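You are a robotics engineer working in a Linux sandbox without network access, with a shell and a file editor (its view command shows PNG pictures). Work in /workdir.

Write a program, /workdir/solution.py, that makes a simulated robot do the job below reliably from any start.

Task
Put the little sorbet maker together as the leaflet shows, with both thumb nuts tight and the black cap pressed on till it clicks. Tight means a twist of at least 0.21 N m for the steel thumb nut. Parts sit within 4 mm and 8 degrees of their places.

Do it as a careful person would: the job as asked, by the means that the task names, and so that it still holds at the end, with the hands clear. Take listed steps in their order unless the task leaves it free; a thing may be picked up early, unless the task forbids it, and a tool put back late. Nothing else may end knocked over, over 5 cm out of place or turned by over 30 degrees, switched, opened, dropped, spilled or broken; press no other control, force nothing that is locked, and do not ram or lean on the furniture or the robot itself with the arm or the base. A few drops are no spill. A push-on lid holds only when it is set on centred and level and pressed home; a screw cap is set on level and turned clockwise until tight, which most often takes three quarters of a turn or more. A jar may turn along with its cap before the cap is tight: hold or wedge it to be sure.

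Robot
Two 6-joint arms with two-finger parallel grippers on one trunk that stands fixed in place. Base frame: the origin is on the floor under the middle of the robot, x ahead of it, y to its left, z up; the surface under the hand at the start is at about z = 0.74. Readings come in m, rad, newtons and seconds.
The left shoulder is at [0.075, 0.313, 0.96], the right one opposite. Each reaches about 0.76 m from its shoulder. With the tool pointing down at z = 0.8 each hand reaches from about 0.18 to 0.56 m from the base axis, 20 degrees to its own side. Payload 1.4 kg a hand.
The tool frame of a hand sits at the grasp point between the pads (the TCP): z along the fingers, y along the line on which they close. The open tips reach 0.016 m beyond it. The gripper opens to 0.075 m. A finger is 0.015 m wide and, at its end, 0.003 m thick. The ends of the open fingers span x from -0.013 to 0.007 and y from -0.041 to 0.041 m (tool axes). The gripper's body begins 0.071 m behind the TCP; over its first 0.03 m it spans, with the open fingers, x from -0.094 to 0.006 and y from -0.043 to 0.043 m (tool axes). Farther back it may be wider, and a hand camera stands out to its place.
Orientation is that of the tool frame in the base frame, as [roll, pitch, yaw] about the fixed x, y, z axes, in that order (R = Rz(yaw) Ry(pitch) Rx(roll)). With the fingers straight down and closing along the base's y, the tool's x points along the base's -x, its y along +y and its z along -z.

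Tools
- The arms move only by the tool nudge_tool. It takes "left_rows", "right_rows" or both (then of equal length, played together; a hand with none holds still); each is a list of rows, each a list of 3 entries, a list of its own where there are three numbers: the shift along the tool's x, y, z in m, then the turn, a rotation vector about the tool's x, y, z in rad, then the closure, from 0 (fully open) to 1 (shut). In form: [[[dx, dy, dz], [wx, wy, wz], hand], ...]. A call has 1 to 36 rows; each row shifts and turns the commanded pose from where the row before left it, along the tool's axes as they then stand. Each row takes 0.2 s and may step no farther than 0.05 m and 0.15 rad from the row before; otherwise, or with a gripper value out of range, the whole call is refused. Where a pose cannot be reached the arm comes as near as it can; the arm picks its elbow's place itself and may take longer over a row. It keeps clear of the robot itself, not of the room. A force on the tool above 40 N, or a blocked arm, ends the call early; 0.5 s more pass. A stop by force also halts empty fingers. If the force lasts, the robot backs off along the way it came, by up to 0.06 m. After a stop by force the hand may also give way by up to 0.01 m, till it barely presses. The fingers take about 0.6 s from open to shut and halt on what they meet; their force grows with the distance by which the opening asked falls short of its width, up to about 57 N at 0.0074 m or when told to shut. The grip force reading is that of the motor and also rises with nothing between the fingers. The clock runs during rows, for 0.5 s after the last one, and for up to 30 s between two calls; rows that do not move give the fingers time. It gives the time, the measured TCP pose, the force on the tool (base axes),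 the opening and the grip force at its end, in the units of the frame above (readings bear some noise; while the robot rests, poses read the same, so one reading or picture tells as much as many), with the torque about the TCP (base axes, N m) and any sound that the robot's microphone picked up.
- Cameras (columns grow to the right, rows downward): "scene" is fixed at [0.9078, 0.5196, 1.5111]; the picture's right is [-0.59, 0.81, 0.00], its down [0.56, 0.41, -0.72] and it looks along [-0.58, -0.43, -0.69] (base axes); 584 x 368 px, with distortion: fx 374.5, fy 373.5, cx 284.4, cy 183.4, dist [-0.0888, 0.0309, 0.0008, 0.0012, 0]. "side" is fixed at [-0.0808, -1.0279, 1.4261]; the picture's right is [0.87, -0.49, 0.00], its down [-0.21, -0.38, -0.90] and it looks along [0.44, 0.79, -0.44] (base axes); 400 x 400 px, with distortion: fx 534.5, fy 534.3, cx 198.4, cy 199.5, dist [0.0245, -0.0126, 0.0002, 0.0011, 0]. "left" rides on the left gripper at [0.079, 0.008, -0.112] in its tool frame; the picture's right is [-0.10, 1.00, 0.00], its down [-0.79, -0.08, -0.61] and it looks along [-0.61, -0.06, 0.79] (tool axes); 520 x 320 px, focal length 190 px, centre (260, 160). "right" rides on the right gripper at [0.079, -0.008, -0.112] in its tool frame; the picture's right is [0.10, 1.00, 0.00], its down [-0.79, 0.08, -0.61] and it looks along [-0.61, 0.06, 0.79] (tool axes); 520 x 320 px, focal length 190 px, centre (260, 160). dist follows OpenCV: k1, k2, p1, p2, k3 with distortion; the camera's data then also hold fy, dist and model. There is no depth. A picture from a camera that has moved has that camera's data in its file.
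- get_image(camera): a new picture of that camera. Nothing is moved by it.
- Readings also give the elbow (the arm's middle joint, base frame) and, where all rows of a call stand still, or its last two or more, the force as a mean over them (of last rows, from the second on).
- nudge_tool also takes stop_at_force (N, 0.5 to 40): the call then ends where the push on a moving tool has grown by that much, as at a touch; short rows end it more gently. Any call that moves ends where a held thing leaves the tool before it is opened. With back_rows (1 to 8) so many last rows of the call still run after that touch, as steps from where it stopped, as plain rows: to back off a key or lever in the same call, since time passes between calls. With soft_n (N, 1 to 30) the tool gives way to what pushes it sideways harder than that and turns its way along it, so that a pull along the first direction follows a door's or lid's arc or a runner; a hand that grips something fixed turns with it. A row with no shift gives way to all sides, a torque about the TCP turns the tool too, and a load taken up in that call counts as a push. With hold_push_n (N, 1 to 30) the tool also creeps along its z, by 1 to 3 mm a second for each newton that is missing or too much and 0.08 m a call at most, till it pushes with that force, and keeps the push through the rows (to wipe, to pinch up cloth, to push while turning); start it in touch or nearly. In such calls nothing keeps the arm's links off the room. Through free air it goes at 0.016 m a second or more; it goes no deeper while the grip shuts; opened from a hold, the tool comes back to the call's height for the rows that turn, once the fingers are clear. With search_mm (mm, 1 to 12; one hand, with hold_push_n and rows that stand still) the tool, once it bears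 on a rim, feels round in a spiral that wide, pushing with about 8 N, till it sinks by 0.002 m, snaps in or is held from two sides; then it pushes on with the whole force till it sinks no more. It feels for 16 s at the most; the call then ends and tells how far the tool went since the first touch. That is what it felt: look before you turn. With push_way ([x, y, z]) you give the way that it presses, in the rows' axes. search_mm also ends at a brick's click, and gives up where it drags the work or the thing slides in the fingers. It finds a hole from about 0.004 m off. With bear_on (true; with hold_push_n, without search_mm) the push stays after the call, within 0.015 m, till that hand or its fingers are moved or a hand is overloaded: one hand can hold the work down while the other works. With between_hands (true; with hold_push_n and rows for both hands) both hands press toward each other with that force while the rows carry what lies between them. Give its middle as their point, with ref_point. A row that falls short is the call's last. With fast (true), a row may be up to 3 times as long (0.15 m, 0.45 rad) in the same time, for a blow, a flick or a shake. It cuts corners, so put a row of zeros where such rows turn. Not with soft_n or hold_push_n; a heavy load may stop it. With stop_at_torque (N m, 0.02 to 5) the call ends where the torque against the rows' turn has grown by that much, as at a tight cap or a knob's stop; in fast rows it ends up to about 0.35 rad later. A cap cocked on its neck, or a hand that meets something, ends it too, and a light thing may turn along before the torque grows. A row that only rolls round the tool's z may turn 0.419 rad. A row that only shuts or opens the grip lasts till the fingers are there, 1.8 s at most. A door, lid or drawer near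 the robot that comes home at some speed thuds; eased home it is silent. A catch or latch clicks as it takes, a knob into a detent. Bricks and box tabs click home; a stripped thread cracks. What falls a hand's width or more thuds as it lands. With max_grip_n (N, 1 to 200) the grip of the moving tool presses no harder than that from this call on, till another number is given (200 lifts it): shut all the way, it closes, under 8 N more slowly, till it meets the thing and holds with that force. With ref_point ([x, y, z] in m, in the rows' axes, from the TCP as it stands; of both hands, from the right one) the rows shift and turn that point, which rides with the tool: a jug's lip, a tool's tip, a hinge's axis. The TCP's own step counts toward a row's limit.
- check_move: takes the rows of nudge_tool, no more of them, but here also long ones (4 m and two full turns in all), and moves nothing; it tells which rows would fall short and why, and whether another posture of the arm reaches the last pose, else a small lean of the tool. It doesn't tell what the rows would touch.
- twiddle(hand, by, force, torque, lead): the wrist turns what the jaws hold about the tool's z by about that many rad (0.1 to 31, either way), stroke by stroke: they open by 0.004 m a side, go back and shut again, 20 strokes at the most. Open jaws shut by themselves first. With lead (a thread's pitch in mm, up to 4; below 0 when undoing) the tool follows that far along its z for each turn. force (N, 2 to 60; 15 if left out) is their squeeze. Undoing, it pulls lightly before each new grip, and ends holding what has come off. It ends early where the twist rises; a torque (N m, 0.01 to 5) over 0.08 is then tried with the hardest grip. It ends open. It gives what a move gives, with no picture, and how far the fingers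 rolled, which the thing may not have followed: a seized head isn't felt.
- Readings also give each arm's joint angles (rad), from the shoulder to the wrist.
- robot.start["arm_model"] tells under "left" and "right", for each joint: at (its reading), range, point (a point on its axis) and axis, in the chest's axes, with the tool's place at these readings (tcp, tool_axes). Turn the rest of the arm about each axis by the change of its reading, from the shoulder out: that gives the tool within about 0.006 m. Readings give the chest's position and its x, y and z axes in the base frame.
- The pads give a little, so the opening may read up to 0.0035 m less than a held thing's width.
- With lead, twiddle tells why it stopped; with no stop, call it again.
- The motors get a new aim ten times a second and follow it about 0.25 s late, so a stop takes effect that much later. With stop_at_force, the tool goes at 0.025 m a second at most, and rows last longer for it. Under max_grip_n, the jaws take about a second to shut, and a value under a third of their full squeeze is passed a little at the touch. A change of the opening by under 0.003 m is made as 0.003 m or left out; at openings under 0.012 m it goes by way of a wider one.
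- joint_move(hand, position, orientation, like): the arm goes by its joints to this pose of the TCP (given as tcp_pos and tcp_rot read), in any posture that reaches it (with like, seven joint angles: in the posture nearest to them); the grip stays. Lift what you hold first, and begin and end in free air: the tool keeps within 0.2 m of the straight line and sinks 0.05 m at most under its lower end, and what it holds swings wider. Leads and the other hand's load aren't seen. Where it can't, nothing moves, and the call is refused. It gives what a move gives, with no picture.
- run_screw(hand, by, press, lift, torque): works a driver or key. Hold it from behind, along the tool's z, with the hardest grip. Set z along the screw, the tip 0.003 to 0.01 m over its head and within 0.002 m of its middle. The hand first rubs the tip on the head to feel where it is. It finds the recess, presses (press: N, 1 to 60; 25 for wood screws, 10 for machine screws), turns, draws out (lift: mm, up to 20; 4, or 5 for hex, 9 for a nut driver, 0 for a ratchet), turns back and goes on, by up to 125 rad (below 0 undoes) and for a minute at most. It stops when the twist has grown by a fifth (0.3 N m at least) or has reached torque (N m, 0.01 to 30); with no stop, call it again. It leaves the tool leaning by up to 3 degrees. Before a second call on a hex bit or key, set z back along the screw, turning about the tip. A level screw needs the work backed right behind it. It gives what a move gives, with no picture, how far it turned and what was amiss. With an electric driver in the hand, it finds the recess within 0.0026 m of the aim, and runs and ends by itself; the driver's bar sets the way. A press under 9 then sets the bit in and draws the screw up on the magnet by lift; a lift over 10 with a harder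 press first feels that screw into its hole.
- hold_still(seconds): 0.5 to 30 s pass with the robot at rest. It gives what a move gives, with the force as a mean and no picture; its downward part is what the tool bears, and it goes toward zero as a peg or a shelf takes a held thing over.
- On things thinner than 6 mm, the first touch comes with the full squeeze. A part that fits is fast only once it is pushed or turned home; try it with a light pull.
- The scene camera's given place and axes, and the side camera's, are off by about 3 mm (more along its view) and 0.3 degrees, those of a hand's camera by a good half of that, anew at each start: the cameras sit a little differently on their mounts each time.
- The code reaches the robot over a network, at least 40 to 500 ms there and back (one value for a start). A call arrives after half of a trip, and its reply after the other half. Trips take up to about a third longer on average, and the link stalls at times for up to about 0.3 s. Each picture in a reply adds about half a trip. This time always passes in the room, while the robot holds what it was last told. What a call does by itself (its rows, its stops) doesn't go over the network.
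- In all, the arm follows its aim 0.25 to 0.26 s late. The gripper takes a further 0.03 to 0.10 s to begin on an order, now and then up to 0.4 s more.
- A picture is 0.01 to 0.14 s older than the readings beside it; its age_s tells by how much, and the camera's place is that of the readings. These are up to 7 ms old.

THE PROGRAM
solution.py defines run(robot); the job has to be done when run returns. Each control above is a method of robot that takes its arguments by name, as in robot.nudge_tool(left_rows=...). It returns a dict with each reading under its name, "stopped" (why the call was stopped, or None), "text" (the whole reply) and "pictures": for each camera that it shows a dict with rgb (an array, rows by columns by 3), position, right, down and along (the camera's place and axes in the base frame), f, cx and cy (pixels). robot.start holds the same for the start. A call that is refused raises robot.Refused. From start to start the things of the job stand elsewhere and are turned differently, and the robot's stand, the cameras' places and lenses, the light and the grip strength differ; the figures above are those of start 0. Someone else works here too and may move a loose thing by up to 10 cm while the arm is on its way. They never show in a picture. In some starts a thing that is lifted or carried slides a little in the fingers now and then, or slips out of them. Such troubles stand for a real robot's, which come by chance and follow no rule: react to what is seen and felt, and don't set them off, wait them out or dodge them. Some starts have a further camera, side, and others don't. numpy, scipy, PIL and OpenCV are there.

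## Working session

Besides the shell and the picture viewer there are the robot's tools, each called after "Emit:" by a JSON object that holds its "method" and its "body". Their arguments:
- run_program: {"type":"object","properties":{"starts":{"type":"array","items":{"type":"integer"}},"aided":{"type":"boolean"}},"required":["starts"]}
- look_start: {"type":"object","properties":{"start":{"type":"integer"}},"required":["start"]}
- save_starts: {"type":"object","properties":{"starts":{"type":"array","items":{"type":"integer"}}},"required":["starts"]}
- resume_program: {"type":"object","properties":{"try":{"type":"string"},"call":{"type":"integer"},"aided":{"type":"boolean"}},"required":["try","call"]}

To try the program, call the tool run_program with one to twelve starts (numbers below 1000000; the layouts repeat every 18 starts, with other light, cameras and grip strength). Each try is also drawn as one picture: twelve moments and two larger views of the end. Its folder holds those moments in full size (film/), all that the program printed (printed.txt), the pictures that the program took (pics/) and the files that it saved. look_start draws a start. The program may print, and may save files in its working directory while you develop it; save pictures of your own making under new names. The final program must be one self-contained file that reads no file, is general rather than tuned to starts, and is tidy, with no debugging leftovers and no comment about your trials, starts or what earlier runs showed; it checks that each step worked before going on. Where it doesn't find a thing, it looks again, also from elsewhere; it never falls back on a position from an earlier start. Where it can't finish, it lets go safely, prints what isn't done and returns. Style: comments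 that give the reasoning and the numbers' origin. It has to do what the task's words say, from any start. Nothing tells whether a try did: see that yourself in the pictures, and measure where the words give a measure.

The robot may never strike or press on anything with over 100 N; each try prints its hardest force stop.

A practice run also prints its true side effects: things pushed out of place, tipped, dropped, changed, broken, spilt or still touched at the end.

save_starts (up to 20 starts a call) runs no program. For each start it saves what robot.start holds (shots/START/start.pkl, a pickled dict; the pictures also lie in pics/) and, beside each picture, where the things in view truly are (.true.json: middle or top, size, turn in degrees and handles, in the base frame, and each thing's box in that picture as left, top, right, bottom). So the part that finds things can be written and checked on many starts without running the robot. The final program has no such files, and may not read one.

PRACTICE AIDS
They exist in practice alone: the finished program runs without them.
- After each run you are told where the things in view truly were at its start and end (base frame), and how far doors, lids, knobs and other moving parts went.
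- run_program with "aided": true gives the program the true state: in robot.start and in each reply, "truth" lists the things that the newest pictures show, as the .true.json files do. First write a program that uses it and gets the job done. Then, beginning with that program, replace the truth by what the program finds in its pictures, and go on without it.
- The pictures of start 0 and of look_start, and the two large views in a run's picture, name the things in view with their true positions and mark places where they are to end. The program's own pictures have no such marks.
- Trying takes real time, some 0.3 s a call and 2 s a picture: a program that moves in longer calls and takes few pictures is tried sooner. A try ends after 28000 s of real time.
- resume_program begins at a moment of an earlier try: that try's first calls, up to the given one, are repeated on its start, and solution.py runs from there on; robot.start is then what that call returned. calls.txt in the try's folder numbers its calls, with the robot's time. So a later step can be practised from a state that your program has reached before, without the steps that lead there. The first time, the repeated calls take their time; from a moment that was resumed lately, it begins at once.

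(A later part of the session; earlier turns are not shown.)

```bash
cd /workdir && cat src/i_grasp.py src/j_scene.py
```

```text
# ----------------------------------------------------------------------------
# Choosing how to take a part, so that the same hold also lets it be set down.
# ----------------------------------------------------------------------------
# The fingers open by this much more than the part is wide; the second is for tight places, at a cost.
SLACKS = ((0.016, 0.0), (0.009, 2.0))


def symmetries(shape):
    return spin(2, np.arange(shape.folds or 24) * 2 * np.pi / (shape.folds or 24))


@functools.cache
def holds(shape):
    """For each pinch: its width, the hand's poses in the part's frame, and their costs."""
    found = []
    for centre, axis, width, cost in shape.pinches:
        across = EZ if abs(axis[2]) < 0.5 else EX
        frames = [make_pose(centre, np.c_[np.cross(y, across), y, across]) for y in (axis, -axis)]
        # The finger narrows to its tip, so the deeper the part sits the better; its middle is at x = -2.5 mm.
        leans, depths = (a.ravel() for a in np.meshgrid(np.arange(0, 360, 6) * DEG, np.arange(1, 14, 3) * MM))
        hands = np.concatenate([frame @ spin(1, leans) @ shift(np.c_[0 * depths + 2.5 * MM, 0 * depths, -depths])
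                                for frame in frames])
        costs = cost + np.tile(depths / 0.008, 2) ** 2
        # Nothing but the pads may touch the part; inside the can they do so with their edges.
        balls, aloft = hand_balls(width + (0.016 if shape is CAN else 0.006)), shift(0, 0, 1)
        free = gap_to([Body(shape, aloft)], apply(aloft @ hands, balls[:, :3]), balls[:, 3]) > 0.002
        found.append((width, hands[free], costs[free]))
    return found


def way_in(hands):
    """The direction from which open fingers come: as upright as it can be along the pads."""
    y = hands[..., :3, 1]
    return unit(EZ - y * y[..., 2:])


def stance_cost(room, hands, lifts):
    """How awkward it is to have the hand at each pose, and lifted from it by each of lifts; inf if it cannot be."""
    costs = np.where((hands[:, 2, 2] < -0.1) & (np.abs(hands[:, 2, 1]) < 0.6), 3 * hands[:, 2, 1] ** 2, np.inf)
    postures = []
    for lift in [np.zeros((len(hands), 3)), *lifts]:
        fine = np.flatnonzero(np.isfinite(costs))
        q = np.zeros((len(hands), 6))
        if len(fine):
            q[fine] = room.arm.solve(shift(np.broadcast_to(lift, (len(hands), 3))[fine]) @ hands[fine])
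        spare = joint_room(q)
        costs += np.where(spare > 0.05, (0.1 / np.maximum(spare, 0.05)) ** 2, np.inf) / (1 + len(lifts))
        postures.append(q)
    for q, least in zip(postures, [1.5 * MM] + [4 * MM] * len(lifts)):
        fine = np.flatnonzero(np.isfinite(costs))
        for part in np.array_split(fine, len(fine) // 300 + 1) if len(fine) else ():
            gaps = room.gap(q[part])
            costs[part] += np.where(gaps > least, (2 * least / np.maximum(gaps, least)) ** 2, np.inf)
    return costs


class Move:
    """One way to carry a part: the arm, its opening, the hand's pose in the part's frame, and where the part goes."""

    def __init__(self, cost, arm=None, width=None, opening=None, hand=None, goal=None):
        self.cost, self.arm, self.width, self.opening, self.hand, self.goal = cost, arm, width, opening, hand, goal


def hover_height(body, hands):
    """How far to lift the hand till its fingers are 20 mm clear of the part."""
    return np.maximum(apply(body.pose, body.shape.points)[:, 2].max() - hands[..., 2, 3], 0) + 0.036


def plan_move(arms, room_for, body, goals, rise, worst=np.inf):
    """The least awkward move of body to one of the goals, which it has to reach from rise (m) above."""
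    best, turns = Move(worst), symmetries(body.shape)
    for (slack, tight), (width, hands, costs), arm in itertools.product(SLACKS, holds(body.shape), arms):
        hands, costs = hands[costs + tight < best.cost], costs[costs + tight < best.cost] + tight
        if len(hands) == 0:
            continue
        room = room_for(arm, width + slack, without=[body])
        taking = (body.pose @ turns @ hands[:, None]).reshape(-1, 4, 4)
        taking = stance_cost(room, taking, [way_in(taking) * hover_height(body, taking)[:, None]]).reshape(len(hands), -1)
        fine = costs + taking.min(1) < best.cost
        if not fine.any():
            continue
        hands, costs, taking = hands[fine], costs[fine], taking[fine]
        setting = stance_cost(room, (goals @ hands[:, None]).reshape(-1, 4, 4), [rise * EZ]).reshape(len(hands), -1)
        costs = costs + taking.min(1) + setting.min(1)
        k = costs.argmin()
        if costs[k] < best.cost:
            turn = turns[taking[k].argmin()]
            best = Move(costs[k], arm, width, width + slack, turn @ hands[k], goals[setting[k].argmin()] @ inv(turn))
    return best


# ----------------------------------------------------------------------------
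# The scene: moving about in it, looking at it and keeping track of its things.
# ----------------------------------------------------------------------------
# Postures of the left arm (the right one mirrors them). The survey's were picked so that their pictures cover
# the table and together pin down the arm's errors; the hand stays above everything that can stand there.
MIRROR = {"left": np.ones(6), "right": np.array([-1, 1, 1, 1, -1, -1])}
PARK = np.array([0.95, -0.15, 0.1, 1.2, 0.0, 0.0])
SURVEY = np.array([[-0.05, 0.08, 0.03, 1.38, -0.26, 0.05], [-0.44, 0.17, 0.22, 1.28, 0.86, 0.44],
                   [-0.60, 0.31, 0.04, 1.35, 0.68, 1.42], [-0.55, 0.59, -0.57, 0.98, -0.44, 1.59],
                   [-0.27, -0.47, 0.69, 0.72, 0.39, 1.47], [-0.24, -0.79, 0.28, 1.32, -0.11, 1.43],
                   [-0.18, -0.59, 0.72, 0.73, -0.01, -0.35], [-0.86, 0.73, -0.97, 1.37, 0.21, 0.02],
                   [-0.81, 0.50, -0.44, 1.25, 0.03, -0.63], [-0.76, 0.32, -0.21, 1.28, -0.11, -1.09],
                   [-0.30, -0.14, 0.82, -0.17, -0.79, -1.19], [0.82, 0.38, -0.07, 1.38, -0.67, -1.46]])
# Before anything is found: as high as the tallest part, and as the leaflets beyond x = 0.52 m.
UNSEEN = Body(Shape("unseen").slab((180, 900), (-800, 800), (700, 945)).slab((520, 900), (-800, 800), (700, 1010)),
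              np.eye(4))


# The part of the table on which things may lie (x, y).
AREA = np.array([0.18, -0.6]), np.array([0.68, 0.6])
# A part that seems to lean by less than this (degrees) stands upright; small parts' fits are the least sure.
LEAST_LEAN = {PAIL: 5, CAN: 5, DASHER: 5, LID: 5, BRIDGE: 2, NUT: 8, CAP: 10}


def arm_as_body(arm):
    """What an arm hides from the other hand's camera."""
    frames, cube = arm.frames, grid([1, 1, 1], 1)
    shape = Shape("arm").slab((-82, -6), (-36, 36), (-210, -105)).slab((-6, 108), (-24, 24), (-146, -96))
    for corners in gripper_corners(arm.opening):
        shape.block((corners[:, None] + 1.5 * MM * cube).reshape(-1, 3))
    for joint in (2, 3):
        shape.block((apply(inv(frames[6]), frames[joint:joint + 2, :3, 3])[:, None] + 0.035 * cube).reshape(-1, 3))
    return Body(shape, frames[6])


def set_upright(body):
    if tilt(body.pose) < LEAST_LEAN.get(body.shape, 0) * DEG:
        middle = shift(body.shape.middle)
        body.pose = upright((body.pose @ middle)[:3, 3], heading(body.pose)) @ inv(middle)


class Scene:
    def __init__(self, robot):
        self.robot = robot
        self.arms = [Arm(robot, side) for side in SHOULDER]
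        self.rng = np.random.default_rng(0)
        self.things = [UNSEEN]
        self.last_view = {}

    def other(self, arm):
        return self.arms[arm is self.arms[0]]

    def but(self, *bodies):
        for arm in self.arms:
            if arm.held:
                arm.held.pose = arm.pose @ arm.grip
        return [body for body in self.things if body not in bodies]

    def room(self, arm, opening=None, without=(), postures=()):
        """The space for arm with the fingers at opening; the other arm may also take these postures."""
        other = self.other(arm)
        centres, radii = arm_balls(joint_frames(other.side, np.array([other.q, *postures])), hand_balls(other.opening))
        big = radii > 0.01
        return Room(arm, self.but(arm.held, *without), arm.opening if opening is None else opening,
                    apply(arm.grip, arm.held.shape.skin()) if arm.held else None,
                    (centres[:, big].reshape(-1, 3), np.tile(radii[big], len(centres))))

    def travel(self, arm, q):
        """Go to a posture by a clear way."""
        if not joint_room(q) > 0:
            raise Trouble(f"the {arm.side} arm cannot reach where it has to go")
        for attempt in range(3):
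            stopped = arm.glide(self.room(arm).route(arm.goal, q, self.rng))
            if not stopped and np.abs(arm.goal - arm.q).max() < 0.06:
                arm.learn(0.4)
                return
            print('TRAVEL', stopped, arm.goal - arm.q, arm.reply['text'][:300])
            arm.aim, arm.goal = forward(arm.side, arm.q), arm.q.copy()
            arm.resync()
        raise Trouble(f"the {arm.side} arm did not get where it was sent ({stopped})")

    def park(self, arm):
        if np.abs(arm.goal - PARK * MIRROR[arm.side]).max() > 0.01:
            self.travel(arm, PARK * MIRROR[arm.side])

    def look(self, arm):
        view = self.last_view[arm] = View(arm, self.robot.get_image(camera=arm.side)["pictures"][arm.side])
        view.blockers = [arm_as_body(self.other(arm))]
        arm.q = view.q      # the camera's reading is the less noisy one
        return view

    def lookouts(self, arm, centre, room, far=0.36, count=80):
        """Views that the arm's camera could have of centre, from postures drawn at random."""
        # The wrist is bent no farther than in the survey, where the calibration holds.
        q = self.rng.uniform([-1.5, -1.0, -1.0, -0.4, -1.0, -1.7], [1.5, 1.3, 1.2, 1.42, 1.0, 1.7], (60000, 6))
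        x, y, z = apply(inv(forward(arm.side, q) @ arm.mount()), centre[None])[:, 0].T
        # The gripper covers the picture's lower middle.
        q = q[(z > 0.13) & (z < far) & (np.abs(x) < 0.6 * z) & (y < -0.1 * z) & (y > -0.6 * z)][:500]
        views = []
        for posture in q[room.gap(q) > 0.02][:count] if len(q) else ():
            view = copy.copy(self.last_view[arm])
            view.q, view.blockers, view.colour = posture, [arm_as_body(self.other(arm))], None
            view.place(np.zeros(6))
            views.append(view)
        return views

    def look_over(self, low, high, count, views=()):
        """Take count more pictures of a part of the table, each of what the others have shown least."""
        middle = np.r_[(low + high) / 2, TABLE + 0.012]
        cells = middle + grid(np.r_[(high - low) / 2, 0], max(0.02, (high - low).max() / 30))

        def shown(view):
            away = view.camera[:3, 3] - cells
            return in_sight(view, cells, self.things) * np.sqrt(np.abs(unit(away)[:, 2])) * np.minimum(0.25 / norm(away), 1) ** 2

        taken, sight = [], 0.15 + sum(shown(view) for view in views) + np.zeros(len(cells))
        options = [view for arm in self.arms for centre in cells[self.rng.choice(len(cells), 3)]
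                   for view in self.lookouts(arm, centre, self.room(arm), count=25)]
        gains = [shown(view) for view in options]
        for _ in range(min(count, len(options))):
            # Pictures from nearly the same place add little.
            fresh = [min([1] + [norm(view.camera[:3, 3] - old.camera[:3, 3]) / 0.12 for old in taken]) for view in options]
            k = np.argmax(np.log1p(gains / sight).sum(1) * fresh)
            sight += gains[k]
            taken.append(options[k])
        new = []
        for arm in self.arms:
            for view in sorted((view for view in taken if view.arm is arm), key=lambda view: view.q[5]):
                self.park(self.other(arm))
                self.travel(arm, view.q)
                new.append(self.look(arm))
        return new

    def survey(self):
        """Calibrate the arms and find the bench and all the parts."""
        for arm in self.arms:
            if arm.pose[2, 3] < 0.99:
                arm.follow(arm.straight(shift(0, 0, 1.0 - arm.pose[2, 3]) @ arm.target))
        for arm in self.arms:
            self.park(arm)
        views = []
        for arm in self.arms:
            for q in SURVEY:
                self.travel(arm, q * MIRROR[arm.side])
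                views.append(self.look(arm))
            self.park(arm)
        tracks = calibrate(self.arms, views)
        plan, found = Plan(views, *AREA), []
        for shape in (BENCH, PAIL, CAN, LID, DASHER):
            found.append(find(plan, shape, found))
        level(self.arms, views, tracks, found)
        self.things = found
        plan = Plan(views, *AREA)
        for shape in (BRIDGE, CRANK, CAP, NUT, NUT):
            self.things.append(find(plan, shape, self.things))
        for body in self.things:
            set_upright(body)
            print(body.shape.name, body.position.round(4), round(heading(body.pose) / DEG), round(tilt(body.pose) / DEG), round(body.score, 2))
```

```bash
cd /workdir && cat src/k_job.py rec.py t6.py t4.py build.sh
```

```text
# ----------------------------------------------------------------------------
# The job.
# ----------------------------------------------------------------------------
def fmt(v, k=1e3): return np.round(np.asarray(v) * k, 1).tolist()


class Step:
    """How a part goes in. Heights (mm) are those of the part's origin in the frame of what it meets."""

    def __init__(self, shape, mass, seat, entries, x=0, yaw=0.0):
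        self.shape, self.mass = shape, mass
        self.entries = [(target, height * MM, play * MM) for target, height, play in entries]
        self.rise = (max(FLOOR[entries[0][0]] + entries[0][1], 145) + 20 - seat) * MM
        self.seat = upright(np.array([x, 0, seat]) * MM, yaw)       # in the pail's frame
        # The points of the part that have to be in line, in its own frame.
        self.probes = np.array([[x, 0, 0] for x in ((-STUD_X, STUD_X) if shape is BRIDGE else (0,))]) * MM


FLOOR = {PAIL: 0, CAN: 14, DASHER: 18}
# Each entry: what the part meets, at which height of that, and the play (mm) if it is so little that it needs care.
STEPS = [Step(CAN, 0.28, 14, [(PAIL, 30, 1.3)]),
         Step(DASHER, 0.15, 18, [(CAN, 135, 0)]),
         Step(LID, 0.16, 142, [(DASHER, 189, 0), (DASHER, 178, 0), (DASHER, 158, 0), (CAN, 135, 1.5)]),
         Step(BRIDGE, 0.42, 172, [(DASHER, 196, 0), (DASHER, 185, 0), (PAIL, STUD_TOP, 0.9), (DASHER, 165, 0)]),
         Step(NUT, 0.05, 184, [(PAIL, STUD_TOP, 0.6)], x=STUD_X),
         Step(NUT, 0.05, 184, [(PAIL, STUD_TOP, 0.6)], x=-STUD_X),
         Step(CRANK, 0.1, 184, [(DASHER, 196, 1.5), (DASHER, 185, 0.6)], yaw=90 * DEG),
         Step(CAP, 0.01, 203, [(DASHER, 196, 0.8)])]
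HOVER = 4.5 * MM


def align(view, body, others, reach=0.012):
    """The shift across the line of sight that puts body's edges on those in the picture."""
    sight = unit(apply(body.pose, body.shape.middle) - view.camera[:3, 3])
    right = unit(np.cross(view.camera[:3, 1], sight))
    pose, _ = search([view], body.shape, [body.pose], grid([reach] * 2, 0.7 * MM) @ [right, np.cross(sight, right)], others)
    return pose[:3, 3] - body.position


class Fitting:
    """A held part on its way to a seat (a pose in the pail's frame)."""

    def __init__(self, job, arm, step, seat):
        self.job, self.arm, self.step, self.seat = job, arm, step, seat
        self.targets = list(dict.fromkeys(job.part(shape) for shape, _, _ in step.entries))

    def at(self, shape, height):
        """The part's pose when its origin is at this height of the pail or of a thing in it."""
        pose = self.job.part(PAIL).pose @ self.seat
        pose[:3, 3] = apply(self.job.part(shape).pose, np.r_[self.seat[:2, 3], height])
        return pose

    def hand(self, shape, height):
        return self.at(shape, height) @ inv(self.arm.grip)

    def above(self, shape, height):
        """How far the part's highest probe is above that."""
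        probes = self.step.probes
        return (apply(self.arm.pose @ self.arm.grip, probes) - apply(self.at(shape, height), probes))[:, 2].max()


class Job(Scene):
    def part(self, shape, k=0):
        return [body for body in self.things if body.shape is shape][k]

    def set_fingers(self, arm, opening, **options):
        arm.closure = float(np.clip(1 - opening / FULL_OPENING, 0, 1))
        arm.follow([arm.goal] * 3, **options)

    def arrive(self, arm, T, up, learn=0.5):
        """Come down on T from up above it."""
        path = arm.solve(line(shift(up) @ T, T, norm(up) / 4.5), arm.play)
        if joint_room(path).min() < 0:
            raise Trouble("a straight move is out of reach")
        # Joints that the way down hardly moves get a run-up of their own, or friction would leave them anywhere.
        travel = path[-1] - path[0]
        way = np.where(np.abs(travel) > 0.004, np.sign(travel), np.where(arm.way < 0, -1, 1))
        extra = way * np.maximum(0.016 - np.abs(travel), 0)
        path -= np.outer(np.linspace(1, 0, len(path)), extra)
        path[-1] = arm.solve(T, way)
        back = np.linspace(arm.goal, path[0], 2 + int(np.abs(path[0] - arm.goal).max() / 0.04))[1:]
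        if arm.follow([*back, path[0], *path[1:-1], (path[-2] + 3 * path[-1]) / 4, path[-1]]):
            raise Trouble("the hand met something on its way down")
        print('   arrive', fmt(difference(arm.pose, T)), fmt(arm.q - arm.goal), fmt(arm.bias))
        arm.learn(learn)

    def sighted(self, views, body):
        """Fit body anew to close views."""
        others = self.but(body)
        pose, _ = search(views, body.shape, [body.pose], grid([0.008, 0.008, 0], 0.5 * MM), others)
        lean = 0.005 if tilt(body.pose) < 1e-6 else 0.04
        new = Body(body.shape, pose, [0.003, 0.003, 0.0015, lean, lean, 0.08])
        fit(views, [new], others, trust=0.3)
        print('  sighted', body.shape.name, fmt(difference(new.pose, body.pose)), round(new.score, 2), round(new.seen))
        self.record(views, [new], others)
        body.pose = new.pose
        set_upright(body)

    def pick(self, body, move, mass):
        arm = move.arm
        self.park(self.other(arm))
        arm.closure, arm.opening = 1 - move.opening / FULL_OPENING, max(arm.opening, move.opening)
        T = body.pose @ move.hand
        up, height = way_in(T), hover_height(body, T)
        views = []
        for more in (0.09, 0.05):
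            q = arm.solve(shift(up * (height + more)) @ T)
            if joint_room(q) > 0.05 and self.room(arm).gap(q)[0] > 0.01:
                self.travel(arm, q)
                views.append(self.look(arm))
                break
        self.travel(arm, arm.solve(shift(up * height) @ T))
        views.append(self.look(arm))
        self.sighted(views, body)
        T = body.pose @ move.hand
        for _ in range(3):
            self.arrive(arm, shift(up * (height - 0.016)) @ T, up * 0.02)
            if norm(difference(arm.pose, arm.target)[:3]) < 1.5 * MM:
                break
        arm.follow(arm.straight(T, 0.006))
        print('  at pick', fmt(difference(arm.pose, T)))
        self.set_fingers(arm, 0)
        print('  closed', fmt(difference(arm.pose, T)), arm.opening, arm.reply[arm.side + '_grasp_force'])
        arm.held, arm.grip = body, inv(arm.pose) @ body.pose
        arm.load = np.r_[apply(arm.grip, body.shape.middle), mass]
        arm.follow(arm.straight(shift(up * 0.036) @ arm.target, 0.006))
        print('  lifted', fmt(difference(arm.pose, arm.target)), arm.opening, fmt(arm.force, 1))
        self.check_grip(arm)

    def check_grip(self, arm):
        """See how the part sits in the fingers."""
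        view, body = self.look(arm), arm.held
        others = self.but(body)
        new = Body(body.shape, shift(align(view, body, others, 0.006)) @ body.pose, [0.0015] * 3 + [0.03] * 3)
        fit([view], [new], others, trust=0.2)
        print('  grip', fmt(difference(new.pose, body.pose)), round(new.score, 2), round(new.seen))
        self.record([view], [new], others)
        arm.grip = inv(view.tool) @ new.pose
        return view

    def bring_observer(self, arm, step, targets, postures):
        """Put the other hand's camera where it best tells how the held part lies to its targets."""
        observer, own = self.other(arm), copy.copy(self.last_view[arm])
        own.colour, own.q = None, postures[0]
        own.place(own.rest)
        held = Body(step.shape, own.tool @ arm.grip, [0.002] * 3 + [0.03] * 3)
        bodies = [held] + [Body(t.shape, t.pose, [0.003] * 3 + [0.02] * 3) for t in targets]
        others = self.but(arm.held, *targets)
        probes = apply(held.pose, step.probes)
        # How the probes shift against each target when the cameras and the bodies move.
        rows = []
        for k, target in enumerate(targets, 1):
            for probe in probes:
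                J = np.zeros((2 + len(bodies), 3, 6))
                J[2] = np.c_[np.eye(3), np.cross(np.eye(3), probe - held.position).T]
                J[2 + k] = -np.c_[np.eye(3), np.cross(np.eye(3), probe - target.position).T]
                rows.append(np.hstack(J) * [[1], [1], [0.4]])
        rows = np.vstack(rows)
        known = np.diag(np.concatenate([VIEW_SPREAD, LOOSE_VIEW] + [b.spread for b in bodies]) ** -2)
        index = np.r_[0:6, 12:len(known)]
        known[np.ix_(index, index)] += 0.03 * edge_equations([own], bodies, others, 1)[0]
        hand = arm_as_body(arm)
        hand.pose = own.tool

        def doubt(view):
            view.blockers, H = [hand], known.copy()
            H[6:, 6:] += 0.03 * edge_equations([view], bodies, others, 1)[0]
            return np.trace(rows @ np.linalg.solve(H, rows.T))

        centre = probes.mean(0)
        options = [view for view in self.lookouts(observer, centre, self.room(observer, postures=postures), count=120)
                   if unit(view.camera[:3, 3] - centre)[2] > 0.15][:60]
        best = min(options, key=doubt)
        print('  observer options', len(options), best.q.round(2), fmt(best.camera[:3, 3] - centre), fmt(np.sqrt(doubt(best) / len(rows) * 3)))
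        self.travel(observer, best.q)

    def move_pail(self, change):
        for body in self.assembled:
            body.pose = change @ body.pose

    def measure(self, arm, body, targets):
        """Fit the part and what it is to meet to both hands' pictures; the working hand's camera sets the frame."""
        pail = self.part(PAIL)
        own = self.check_grip(arm) if arm.held else self.look(arm)
        side = self.look(self.other(arm))
        side.spread = LOOSE_VIEW
        # The other arm's calibration may be a centimetre off in such a posture, so the pail tells where its camera is.
        others = self.but(pail)
        side.set_camera(shift(-align(side, pail, others)) @ side.camera)
        side.set_camera(*fit([side], [Body(PAIL, pail.pose, [1e-5] * 6)], others, (4, 3, 2, 1.5), 0.1))
        change = shift(-align(side, body, self.but(body), 0.006))
        side.set_camera(change @ side.camera)
        self.move_pail(change)
        old = list(dict.fromkeys([body, pail, *targets]))
        new = [Body(b.shape, b.pose, [0.002] * 3 + [0.03 if b is body else 0.01] * 3) for b in old]
        others = self.but(*old)
        cameras = fit([own, side], new, others, trust=0.1)
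        for b, n in zip(old, new):
            print('  measured', b.shape.name, fmt(difference(n.pose, b.pose)), round(n.score, 2), round(n.seen), fmt(difference(inv(new[1].pose) @ n.pose, np.eye(4))))
        print('    change', fmt(change[:3, 3]), 'side', fmt(side.rest), 'pail', fmt(new[1].position), fmt(tilt(new[1].pose)))
        self.move_pail(new[1].pose @ inv(pail.pose))
        for b, n in zip(old, new):
            b.pose = n.pose
        if arm.held:
            arm.grip = inv(own.tool) @ body.pose
        own.set_camera(cameras[0]); side.set_camera(cameras[1])
        self.record([own, side], new, others)
        own.set_camera(own.frames[6] @ arm.mount())

    def record(self, views, bodies, others):
        self.shots.append(([copy.copy(v) for v in views], [copy.copy(b) for b in bodies], [copy.copy(b) for b in others]))

    def trim(self, arm, probes, wanted, tolerance):
        """Set the wrist so that the shoulder alone will lower the probes (tool frame) onto the wanted points.

        A joint that moves stops anywhere within some mrad, but one at rest stays put. So only the joints that
        have to are moved, again and again till the readings agree.
        """
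        joints = np.arange(3, 4 + len(probes))
        for attempt in range(7):
            now = apply(arm.pose, probes)
            J = np.array([jacobian(arm.frames, point)[:3] for point in now])
            dip = (wanted - now)[:, 2].mean() / J[:, 2, 1].mean()
            miss = (now + J[..., 1] * dip - wanted)[:, :2]
            print('    trim', fmt(miss), fmt((now - wanted)[:, 2]))
            if norm(miss).max() < tolerance:
                break
            levers = J[:, :2, joints].reshape(-1, len(joints))
            change = np.zeros(6)
            change[joints] = np.linalg.lstsq(levers, -miss.ravel(), rcond=None)[0]
            change[joints] *= np.abs(change[joints]) * np.abs(levers).max(0) > 0.4 * tolerance
            if not change.any():
                break
            arm.freeze()
            goal = arm.goal + np.clip(change, -0.04, 0.04)
            run_up = np.sign(change) * np.maximum(np.abs(goal - arm.goal), 0.016)
            arm.follow([goal - run_up * share for share in (1, 1, 0.7, 0.4, 0.15, 0)])
            arm.bias += 0.25 * np.clip(arm.goal - arm.q, -0.01, 0.01) * (change != 0)

    def dip(self, arm, point, drop):
        """Lower a point (tool frame) by the shoulder alone; the pail's top is about level with it."""
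        arm.freeze()
        turn = -drop / jacobian(arm.frames, apply(arm.pose, point))[2, 1]
        arm.follow(np.linspace(arm.goal, arm.goal + turn * np.eye(6)[1], 5)[1:])

    def bring(self, body, move, step):
        """Carry the held part over its place and measure it there."""
        arm, pail = move.arm, self.part(PAIL)
        seat = inv(pail.pose) @ move.goal
        if body.shape.folds:
            seat = min(step.seat @ symmetries(body.shape), key=lambda T: norm(difference(T, seat)[3:]))
        fitting = Fitting(self, arm, step, seat)
        self.travel(arm, arm.solve(fitting.hand(PAIL, seat[2, 3] + step.rise)))
        heights = [(shape, height + HOVER) for shape, height, play in step.entries if play]
        heights += [(PAIL, seat[2, 3] + step.rise), (PAIL, seat[2, 3])]
        tight = list(dict.fromkeys(self.part(shape) for shape, _, play in step.entries if play))
        self.bring_observer(arm, step, tight or fitting.targets, [arm.solve(fitting.hand(*h)) for h in heights])
        self.measure(arm, body, fitting.targets)
        return fitting

    def enter(self, fitting, shape, height, play, tries=12):
        """Lower the held part past one entry."""
        arm, step = fitting.arm, fitting.step
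        above, hand = functools.partial(fitting.above, shape, height), functools.partial(fitting.hand, shape)
        if above() > 0.025:
            arm.follow(arm.straight(hand(height + HOVER + 0.012)))
        if not play:
            if step.entries[0][:2] == (shape, height):
                self.arrive(arm, hand(height + HOVER), 0.015 * EZ)
            arm.follow(arm.straight(hand(height - 0.005), 0.004))
            print('  through', shape.name, fmt(height), fmt(above()))
            if above() < -2.5 * MM:
                return True
        for attempt in range(tries):
            if attempt % 2 == 0:
                self.arrive(arm, hand(height + HOVER), 0.012 * EZ, 0.3)
                self.measure(arm, arm.held, fitting.targets)
            else:
                self.dip(arm, arm.grip[:3, 3], above() - HOVER)
            aside = (play or MM) * 0.55 * np.sqrt(attempt) * np.array([np.cos(2.4 * attempt), np.sin(2.4 * attempt), 0])
            wanted = apply(fitting.at(shape, height), step.probes)
            self.trim(arm, apply(arm.grip, step.probes), wanted + aside, 0.4 * (play or MM))
            self.dip(arm, arm.grip[:3, 3], above() + 0.007)
            print('  peck', shape.name, fmt(height), fmt(aside), fmt(apply(arm.pose @ arm.grip, step.probes) - wanted), fmt(arm.force, 1), arm.reply.get('sound'))
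            if above() < -2.5 * MM:
                return True
        return False

    def place(self, body, move, step):
        arm, pail = move.arm, self.part(PAIL)
        fitting = self.bring(body, move, step)
        for entry in step.entries:
            if not self.enter(fitting, *entry):
                raise Trouble(f"the {body.shape.name} does not go in")
        seat = fitting.seat
        arm.follow(arm.straight(fitting.hand(PAIL, seat[2, 3] - 0.003), 0.004))
        print('  seat', fmt(difference(arm.pose @ arm.grip, fitting.at(PAIL, seat[2, 3]))), fmt(arm.force, 1))
        self.release(arm, move.opening)
        self.measure(arm, body, fitting.targets)
        print('  released at', fmt(difference(body.pose, pail.pose @ seat)))
        self.assembled.append(body)
        self.park(self.other(arm))

    def release(self, arm, opening):
        body = arm.held
        body.pose = arm.pose @ arm.grip
        arm.held, arm.load = None, NO_LOAD
        arm.freeze()
        self.set_fingers(arm, opening)
        T = arm.target
        arm.follow(arm.straight(shift(0, 0, hover_height(body, T)) @ T, 0.008))



import pickle as _pk, time as _tm, traceback as _tb, os as _os
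class Recorder:
    def __init__(s, robot): s._r=robot; s.start=robot.start; s.Refused=robot.Refused; s.log=[]; s.n=0
    def __getattr__(s, name):
        def call(**kw):
            t0=_tm.time()
            try: r=getattr(s._r,name)(**kw)
            except s.Refused as e: s.log.append((name,kw,('REFUSED',str(e)))); raise
            s.n+=1; s.log.append((name,kw,r)); r["real"]=(t0,_tm.time()); return r
        return call
    def save(s): _pk.dump((s.start,s.log),open('log.pkl','wb'))
_SH={s.name:s for s in (BENCH,PAIL,CAN,DASHER,LID,BRIDGE,NUT,CRANK,CAP,UNSEEN.shape)}
_CL={c.__name__:c for c in (Arm,Body,View,Move,Shape,Job,Fitting,Step)}
class _P(_pk.Pickler):
    def persistent_id(s,o):
        if isinstance(o,Recorder): return ('robot',)
        if isinstance(o,Shape) and _SH.get(o.name) is o: return ('shape',o.name)
        if isinstance(o,type) and _CL.get(o.__name__) is o: return ('class',o.__name__)
def _load(path,robot=None):
    class U(_pk.Unpickler):
        def persistent_load(s,p): return robot if p[0]=='robot' else _SH[p[1]] if p[0]=='shape' else _CL[p[1]]
    return U(open(path,'rb')).load()
def checkpoint(job,tag):
    shots,job.shots=job.shots,[]
    job.calls=job.robot.n; _P(open(f'state_{tag}.pkl','wb')).dump(job); job.shots=shots
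    print('== checkpoint',tag,'call',job.robot.n,'real %.0f'%(_tm.time()-_T0))
def restore(robot,path):
    job=_load(path,robot); robot.n=job.calls
    for x in job.arms+list(job.last_view.values()):
        if np.isscalar(x.load): x.load=NO_LOAD; x.spread=VIEW_SPREAD
    return job
def save_shots(job):
    for views,_,_ in job.shots:
        for v in views: v.field=v.tints=v.colour=None; v.clear=v.clear.astype(np.uint8)
    _P(open('shots.pkl','wb')).dump(job.shots)
_T0=_tm.time()
def run(robot):
    robot=Recorder(robot); J=restore(robot,'/workdir/runs/014_start9/state_dasher.pkl'); J.shots=[]
    J.assembled=[J.part(s) for s in (PAIL,CAN,DASHER)]
    try:
        for step in STEPS[2:4]:
            S=step.shape; b=J.part(S)
            for a in J.arms: J.park(a)
            m=plan_move(J.arms,J.room,b,J.part(PAIL).pose@step.seat@symmetries(S),step.rise); print(S.name,m.arm.side,m.cost)
            J.pick(b,m,step.mass); J.place(b,m,step); checkpoint(J,S.name)
        step=STEPS[4]; b=J.part(NUT,1); J.park(J.arms[1])
        m=plan_move(J.arms[:1],J.room,b,J.part(PAIL).pose@step.seat@symmetries(NUT),step.rise); print('nut',m.arm.side,m.cost,fmt(m.hand))
        J.pick(b,m,step.mass); J.fitting=J.bring(b,m,step); J.move=m; checkpoint(J,'nutover')
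        print(J.enter(J.fitting,*step.entries[0],tries=1)); J.measure(m.arm,b,J.fitting.targets); checkpoint(J,'nuton')
    except Exception: print(_tb.format_exc())
    finally: robot.save(); save_shots(J)
def run(robot):
    robot=Recorder(robot); S=Scene(robot)
    try:
        V=S.survey()
        _pk.dump([(v.arm.side,v.play,v.opening) for v in V],open('views.pkl','wb'))
        print([a.bias.round(4) for a in S.arms], robot.log[-1][2]['t'])
        try: print(len(open('/workdir/NOTES.md').read()))
        except Exception as e: print(e)
    finally: robot.save()
#!/bin/bash
# build.sh mains... : solution.py = src/*.py + mains
cat src/*.py "$@" > solution.py; python3 -m py_compile solution.py
```

```bash
cd /workdir && cat devlib.py dev.py sub.py tmp/r2.py tmp/r10.py tmp/r1.py; ls runs tmp
```

```text
from dev import *
import types,os
def arms_of(st):
    rb=types.SimpleNamespace(start=st); return {h:Arm(rb,h) for h in('left','right')}
def load9(path):
    st,log=pickle.load(open(path,'rb')); A=arms_of(st); V=[]
    for l in log:
        a=A[l['h']]
        if 'cmd' in l:
            a.read(l['r']); a.play=np.sign(l['cmd'][0]-np.array(l['r'][l['h']+'_joint angles'])[[0,1,3,4,5,6]])*([-1,1,1,1,1,-1] if l['h']=='left' else [1,1,1,1,-1,1])
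        else: a.play=l['play']; a.opening=l['opening']
        v=View(a,l['pic']); v.tag=l.get('tag',''); v.l=l; V.append(v)
    return st,A,V
def calibrated(path,redo=False):
    st,A,V=load9(path); c=path.replace('log.pkl','cal.pkl')
    if redo or not os.path.exists(c):
        t=time.time();n=calibrate(list(A.values()),V,[find_features(v) for v in V]); print(path,time.time()-t,n)
        pickle.dump(([a.errors for a in A.values()],[v.rest for v in V]),open(c,'wb'))
    e,r=pickle.load(open(c,'rb'))
    for a,x in zip(A.values(),e): a.errors=x
    for v,x in zip(V,r): v.rest=x; v.place(x)
    return st,A,V
def truth(st):
    tr={}
    for t in st['truth']: tr.setdefault(t['name'],[]).append(t)
    return tr
def overlay(view,bodies,scale=4,box=None,others=(),draw=True,pad=10,size=None):
    im=view.rgb[...,::-1]; P=[visible_edges(view,b,[o for o in (*bodies,*others) if o is not b])[1] for b in bodies]
    if box is None:
        a=np.vstack(P) if sum(map(len,P)) else np.array([[0,0],[519,319]]); lo=np.maximum(a.min(0)-pad,0).astype(int); hi=np.minimum(a.max(0)+pad,[520,320]).astype(int)
    else: lo,hi=np.array(box[:2]),np.array(box[2:])
    if size: scale=size/max(hi-lo)
    im=cv2.resize(im[lo[1]:hi[1],lo[0]:hi[0]],None,fx=scale,fy=scale,interpolation=cv2.INTER_CUBIC)
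    if draw:
        for p,c in zip(P,[(255,0,255),(255,255,0),(0,255,255),(0,0,255)]*5):
            for u in (p-lo+0.5)*scale-0.5: cv2.circle(im,tuple(np.round(u*4).astype(int)),3,c,-1,cv2.LINE_AA,2)
    return cv2.rotate(im,cv2.ROTATE_180)
def montage(ims,cols,path='tmp/a.png'):
    H=max(i.shape[0] for i in ims);W=max(i.shape[1] for i in ims)
    ims=[cv2.copyMakeBorder(i,0,H-i.shape[0],0,W-i.shape[1],0) for i in ims]
    while len(ims)%cols: ims.append(np.zeros_like(ims[0]))
    cv2.imwrite(path,np.vstack([np.hstack(ims[i:i+cols]) for i in range(0,len(ims),cols)]))
def crop(view,c,r,size=400):
    u,d=view.project(np.array(c)); k=r/d*view.f
    M=np.array([[-2*k/size,0,u[0]+k],[0,-2*k/size,u[1]+k]])
    return cv2.warpAffine(view.rgb[...,::-1],M,(size,size),flags=cv2.INTER_CUBIC|cv2.WARP_INVERSE_MAP)
def dimfit(views,maker,params,pose,free=None,reaches=(4,3,2,2,1.5,1.5,1,1,0.8,0.8,0.8),spread=None,others=(),sig=3.0,verbose=True):
    """fit pose + dimensions; maker(**params)->Shape"""
    params=dict(params); free=list(params) if free is None else free; p0=dict(params); n=len(free)
    spread=np.r_[[0.01]*3,[0.01,0.01,0.1]] if spread is None else np.array(spread)
    stiff=np.r_[spread,[sig]*n,np.tile(VIEW_SPREAD,len(views))]**-2.0
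    rests=np.zeros((len(views),6)); pose0=pose
    for reach in reaches:
        S=maker(**params); H=np.diag(stiff); g=stiff*np.r_[difference(pose,pose0),[params[k]-p0[k] for k in free],rests.ravel()]
        Sd=[]
        for k in free:
            for d in (1e-3,-1e-3):
                s=maker(**{**params,k:params[k]+d})
                if len(s.points)==len(S.points): break
            Sd.append((s,d))
        fo=to=0
        for k,v in enumerate(views):
            v.place(v.rest+rests[k]); b=Body(S,pose)
            pts,px,nr,w=visible_edges(v,b,others)
            if len(pts)==0: continue
            eye=apply(inv(pose),v.camera[:3,3]); allp=S.edges_from(eye)[0]
            from scipy.spatial import cKDTree
            idx=cKDTree(apply(pose,allp)).query(pts)[1]
            off,s=edge_offsets(v,px,nr,reach); fo+=w@(s*np.exp(-.5*(off/.7)**2)); to+=w.sum()
            w=w*s/(1+(off/reach)**2)**2/(0.5*reach)**2
            bp=(nr[:,None]@v.by_point(pts))[:,0]
            J=np.zeros((len(pts),len(stiff))); J[:,:3]=bp; J[:,3:6]=np.cross(pts-pose[:3,3],bp)
            for j,(sd,d) in enumerate(Sd):
                q=sd.edges_from(eye)[0]
                if len(q)==len(allp): J[:,6+j]=(((q-allp)[idx]/d@pose[:3,:3].T)*bp).sum(1)
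            J[:,6+n+6*k:6+n+6*k+6]=np.c_[-bp,-np.cross(pts-v.camera[:3,3],bp)]
            H+=J.T*w@J; g-=J.T@(w*off)
        C=np.linalg.inv(H); st=-C@g; pose=moved(pose,st[:6])
        for j,k in enumerate(free): params[k]+=st[6+j]
        rests+=st[6+n:].reshape(-1,6)
    for k,v in enumerate(views): v.place(v.rest+rests[k])
    sd=np.sqrt(np.diag(C))
    if verbose: print('pos',pose[:3,3],'yaw %.1f tilt %.1f score %.2f'%(heading(pose)/DEG,tilt(pose)/DEG,fo/to),' '.join('%s=%.2f(%.2f)'%(k,params[k],sd[6+j]) for j,k in enumerate(free)))
    return Body(maker(**params),pose),params
def ortho(V,z,x0,x1,y0,y1,step=0.001,n=None):
    X,Y=np.meshgrid(np.arange(x1,x0,-step),np.arange(y1,y0,-step),indexing='ij'); P=np.dstack([X,Y,0*X+z]); S=[]
    for v in V:
        px,d=v.project(P); ok=(sample(v.clear,px)>.99)&(d>0.05)&(d<0.55)
        if ok.mean()>0.05: S.append(np.where(ok[...,None],sample(v.rgb,px).astype(np.float32),np.nan))
    import warnings; warnings.simplefilter('ignore')
    return np.nan_to_num(np.nanmedian(S,0)).astype(np.uint8)[...,::-1].copy()
def layout(s):
    out={}
    for f in glob.glob(f'/workdir/shots/{s}/pics/*.true.json'):
        j=json.load(open(f)); j=j if isinstance(j,list) else j.get('things',j)
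        for t in j:
            l=out.setdefault(t['name'],[])
            if not any(np.allclose(t['centre'],u['centre']) for u in l): l.append(t)
    return out
NAMES={'little sorbet pail':PAIL,'little cream can':CAN,'little dasher':DASHER,'can lid':LID,'iron bridge':BRIDGE,'little crank':CRANK,'steel thumb nut':NUT,'shaft cap':CAP}
def middle(S): return (S.points.min(0)+S.points.max(0))/2 if S is not CAP else np.array([0,0,.01])
def sub(path,*pairs):
    s=open(path).read()
    for a,b in pairs:
        assert s.count(a)==1,(path,s.count(a),a); s=s.replace(a,b)
    open(path,'w').write(s)
def survey_of(run,stage='cal'):
    """Scene + calibrated survey views of a recorded run"""
    st,log=pickle.load(open(f'/workdir/runs/{run}/log.pkl','rb')); meta=pickle.load(open(f'/workdir/runs/{run}/views.pkl','rb'))
    S=Scene(types.SimpleNamespace(start=st)); A={a.side:a for a in S.arms}; V=[]; tr={}
    pics=[r for n,k,r in log if n=='get_image']
    for (side,play,op),r in zip(meta,pics):
        a=A[side]; a.play,a.opening=play,op; V.append(View(a,r['pictures'][side]))
        for t in r.get('truth',[]):
            l=tr.setdefault(t['name'],[])
            if not any(np.allclose(t['centre'],u['centre'],atol=.003) for u in l): l.append(t)
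    c=f'/workdir/runs/{run}/{stage}.pkl'
    if stage=='cal' and not os.path.exists(c):
        S.tracks=calibrate(S.arms,V); save_stage(run,stage,S,V)
    e,r,S.tracks,things=pickle.load(open(c,'rb'))
    for a,x in zip(S.arms,e): a.errors=x.copy(); a.q=a.goal=PARK*MIRROR[a.side]; a.aim=forward(a.side,a.q)
    for v,x in zip(V,r): v.rest=x; v.place(x)
    S.things=[]
    for n,P,sc in things: b=Body(SHAPES[n],P); b.score=sc; S.things.append(b)
    return S,V,tr
SHAPES={s.name:s for s in [BENCH,*NAMES.values()]}
def save_stage(run,stage,S,V):
    pickle.dump(([a.errors for a in S.arms],[v.rest for v in V],S.tracks,[(b.shape.name,b.pose,b.score) for b in S.things if b.shape.name!='unseen']),open(f'/workdir/runs/{run}/{stage}.pkl','wb'))
RUNS={int(p.split('start')[1]):os.path.basename(p) for p in glob.glob('/workdir/runs/01[123]_start*')}
RUNS=dict(sorted(RUNS.items()))
def tname(S): return [k for k in NAMES if NAMES[k] is S][0]
def miss(b,tr):
    d=[apply(b.pose,middle(b.shape))-t['centre'] for t in tr.get(tname(b.shape),[])]
    return min(d,key=norm) if d else np.ones(3)
def pmap(f,xs):
    import multiprocessing as mp
    cv2.setNumThreads(1)
    with mp.Pool(2) as p: return p.map(f,list(xs),1)
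def _dev_unpickle(path,robot=None):
    SH={s.name:s for s in (BENCH,PAIL,CAN,DASHER,LID,BRIDGE,NUT,CRANK,CAP,UNSEEN.shape)}
    class U(pickle.Unpickler):
        def persistent_load(s,p): return robot if p[0]=='robot' else SH[p[1]] if p[0]=='shape' else globals()[p[1]]
    return U(open(path,'rb')).load()
def revive(v):
    v.clear=v.clear.astype(np.float32)
    smooth = cv2.GaussianBlur(v.rgb.astype(np.float32), (0, 0), 0.6)
    v.colour = cv2.cvtColor(smooth, cv2.COLOR_RGB2YCrCb) * np.float32([1, 1.5, 1.5])
    r, g, b = np.moveaxis(smooth, 2, 0)
    v.tints = np.clip(np.dstack([14 * (g - r) / (r + g + 20) - 0.7, 8 * (r - 2.2 * g) / (r + g + b + 20) - 0.25, 2.5 - smooth.max(2) / 35]), 0, 1)
    v.field = cv2.GaussianBlur(edge_field(v.colour, v.faint) * v.clear[..., None], (0, 0), 0.8)
def shots_of(run):
    S=_dev_unpickle(f'/workdir/runs/{run}/shots.pkl')
    for s in S:
        for v in s[0]:
            if np.isscalar(v.load): v.load=NO_LOAD; v.arm.load=NO_LOAD; v.spread=VIEW_SPREAD
    for s in S:
        for v in s[0]: revive(v)
    return S
import glob
for _f in sorted(glob.glob('/workdir/src/*.py')): exec(compile(open(_f).read(),_f,'exec'))
import pickle,sys,time,json
np.set_printoptions(precision=4, suppress=True, linewidth=170)
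def sub(path,*pairs):
    s=open(path).read()
    for a,b in pairs:
        assert s.count(a)==1,(path,s.count(a),a); s=s.replace(a,b)
    open(path,'w').write(s)
def between(path,a,b,new):
    s=open(path).read(); assert s.count(a)==1,(path,s.count(a),a); i=s.index(a); j=s.index(b,i+1) if b else len(s)
    open(path,'w').write(s[:i]+new+s[j:])
import sys; sys.path.insert(0,'/workdir')
from devlib import *
S=shots_of(sys.argv[1]); ims=[]
if len(sys.argv)==2:
    for k,(V,B,O) in enumerate(S): print(k,B[0].shape.name,len(V),'%.2f'%B[0].score,end=' | ')
for k in map(int,sys.argv[2:]):
    V,B,O=S[k]
    for v in V:
        c=apply(B[0].pose,B[0].shape.middle); r=max(.03,norm(B[0].shape.high-B[0].shape.low)*.55); u,d=v.project(c); r=r/d*v.f
        lo=np.clip(u-r,0,[500,300]).astype(int); hi=np.clip(u+r,20,[520,320]).astype(int)
        for d in (False,True): ims.append(overlay(v,B,box=[*lo,*hi],others=O,size=400,draw=d))
if ims: montage(ims,4)
import sys; sys.path.insert(0,'/workdir')
from devlib import *
st,log=pickle.load(open(f'runs/{sys.argv[1]}/log.pkl','rb')); last={}; lq={}
def uq(h,r):
    q=np.array(r[h+'_joint angles'])[[0,1,3,4,5,6]]
    return q*([-1,1,1,1,1,-1] if h=='left' else [1,1,1,1,-1,1])+([0,0,-np.pi/2,0,-np.pi/2,0] if h=='left' else [0,0,-np.pi/2,0,np.pi/2,0])
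for i,(n,k,r) in enumerate(log,1):
    if n=='nudge_tool':
        for h in('left','right'): last[h]=make_pose(r[h+'_tcp_pos'],Rotation.from_euler('xyz',r[h+'_tcp_rot']).as_matrix()); lq[h]=uq(h,r)
    if n=='get_image':
        h=k['camera']; C=camera_pose(r['pictures'][h])@inv(camera_mount(h)); F=forward(h,lq[h])
        print(i,h.ljust(5),F[:3,3].round(3),'tcp-fk',(difference(last[h],F)*1e3).round(1),'cam-fk',(difference(C,F)*1e3).round(1))
import sys; sys.path.insert(0,'/workdir')
from devlib import *
st,log=pickle.load(open(sys.argv[1]+'/log.pkl','rb'))
last={}
for i,(n,k,r) in enumerate(log,1):
    if n=='get_image':
        for t in r.get('truth',[]):
            if t['name'] in NAMES and t['name']!='steel thumb nut':
                key=(tuple(t['centre']),t.get('yaw_deg'),tuple(t.get('size',[])))
                if last.get(t['name'])!=key:
                    last[t['name']]=key; print(i,{a:b for a,b in t.items() if a not in('box',)})
runs:
002_start0
003_start0
004_start0
005_start0
005_start1
005_start16
005_start9
006_start1
007_start1
007_start2
008_start1
009_start12
009_start17
010_start1
011_start0
011_start2
012_start1
012_start3
012_start4
012_start5
012_start6
012_start7
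012_start8
012_start9
013_start10
013_start11
013_start12
013_start13
013_start14
013_start15
013_start16
013_start17
014_start9
015_start9
016_start9

tmp:
a.png
a12.png
a17.png
b.png
ba0.pkl
ba1.pkl
ba16.pkl
ba9.pkl
c.png
e1.py
g1.py
g2.py
k1.py
m0.png
m1.png
m1.py
m2.png
m2.py
m3.py
m4.py
m5.py
m6.py
m7.py
m8.py
m9.py
med_left.png
med_right.png
p1.py
p2.py
r1.py
r10.py
r2.py
r3.py
r4.py
r5.py
r6.py
r7.py
r8.py
r9.py
s1.py
s2.py
s3.py
s4.py
s5.py
sv.py
v1.py
```

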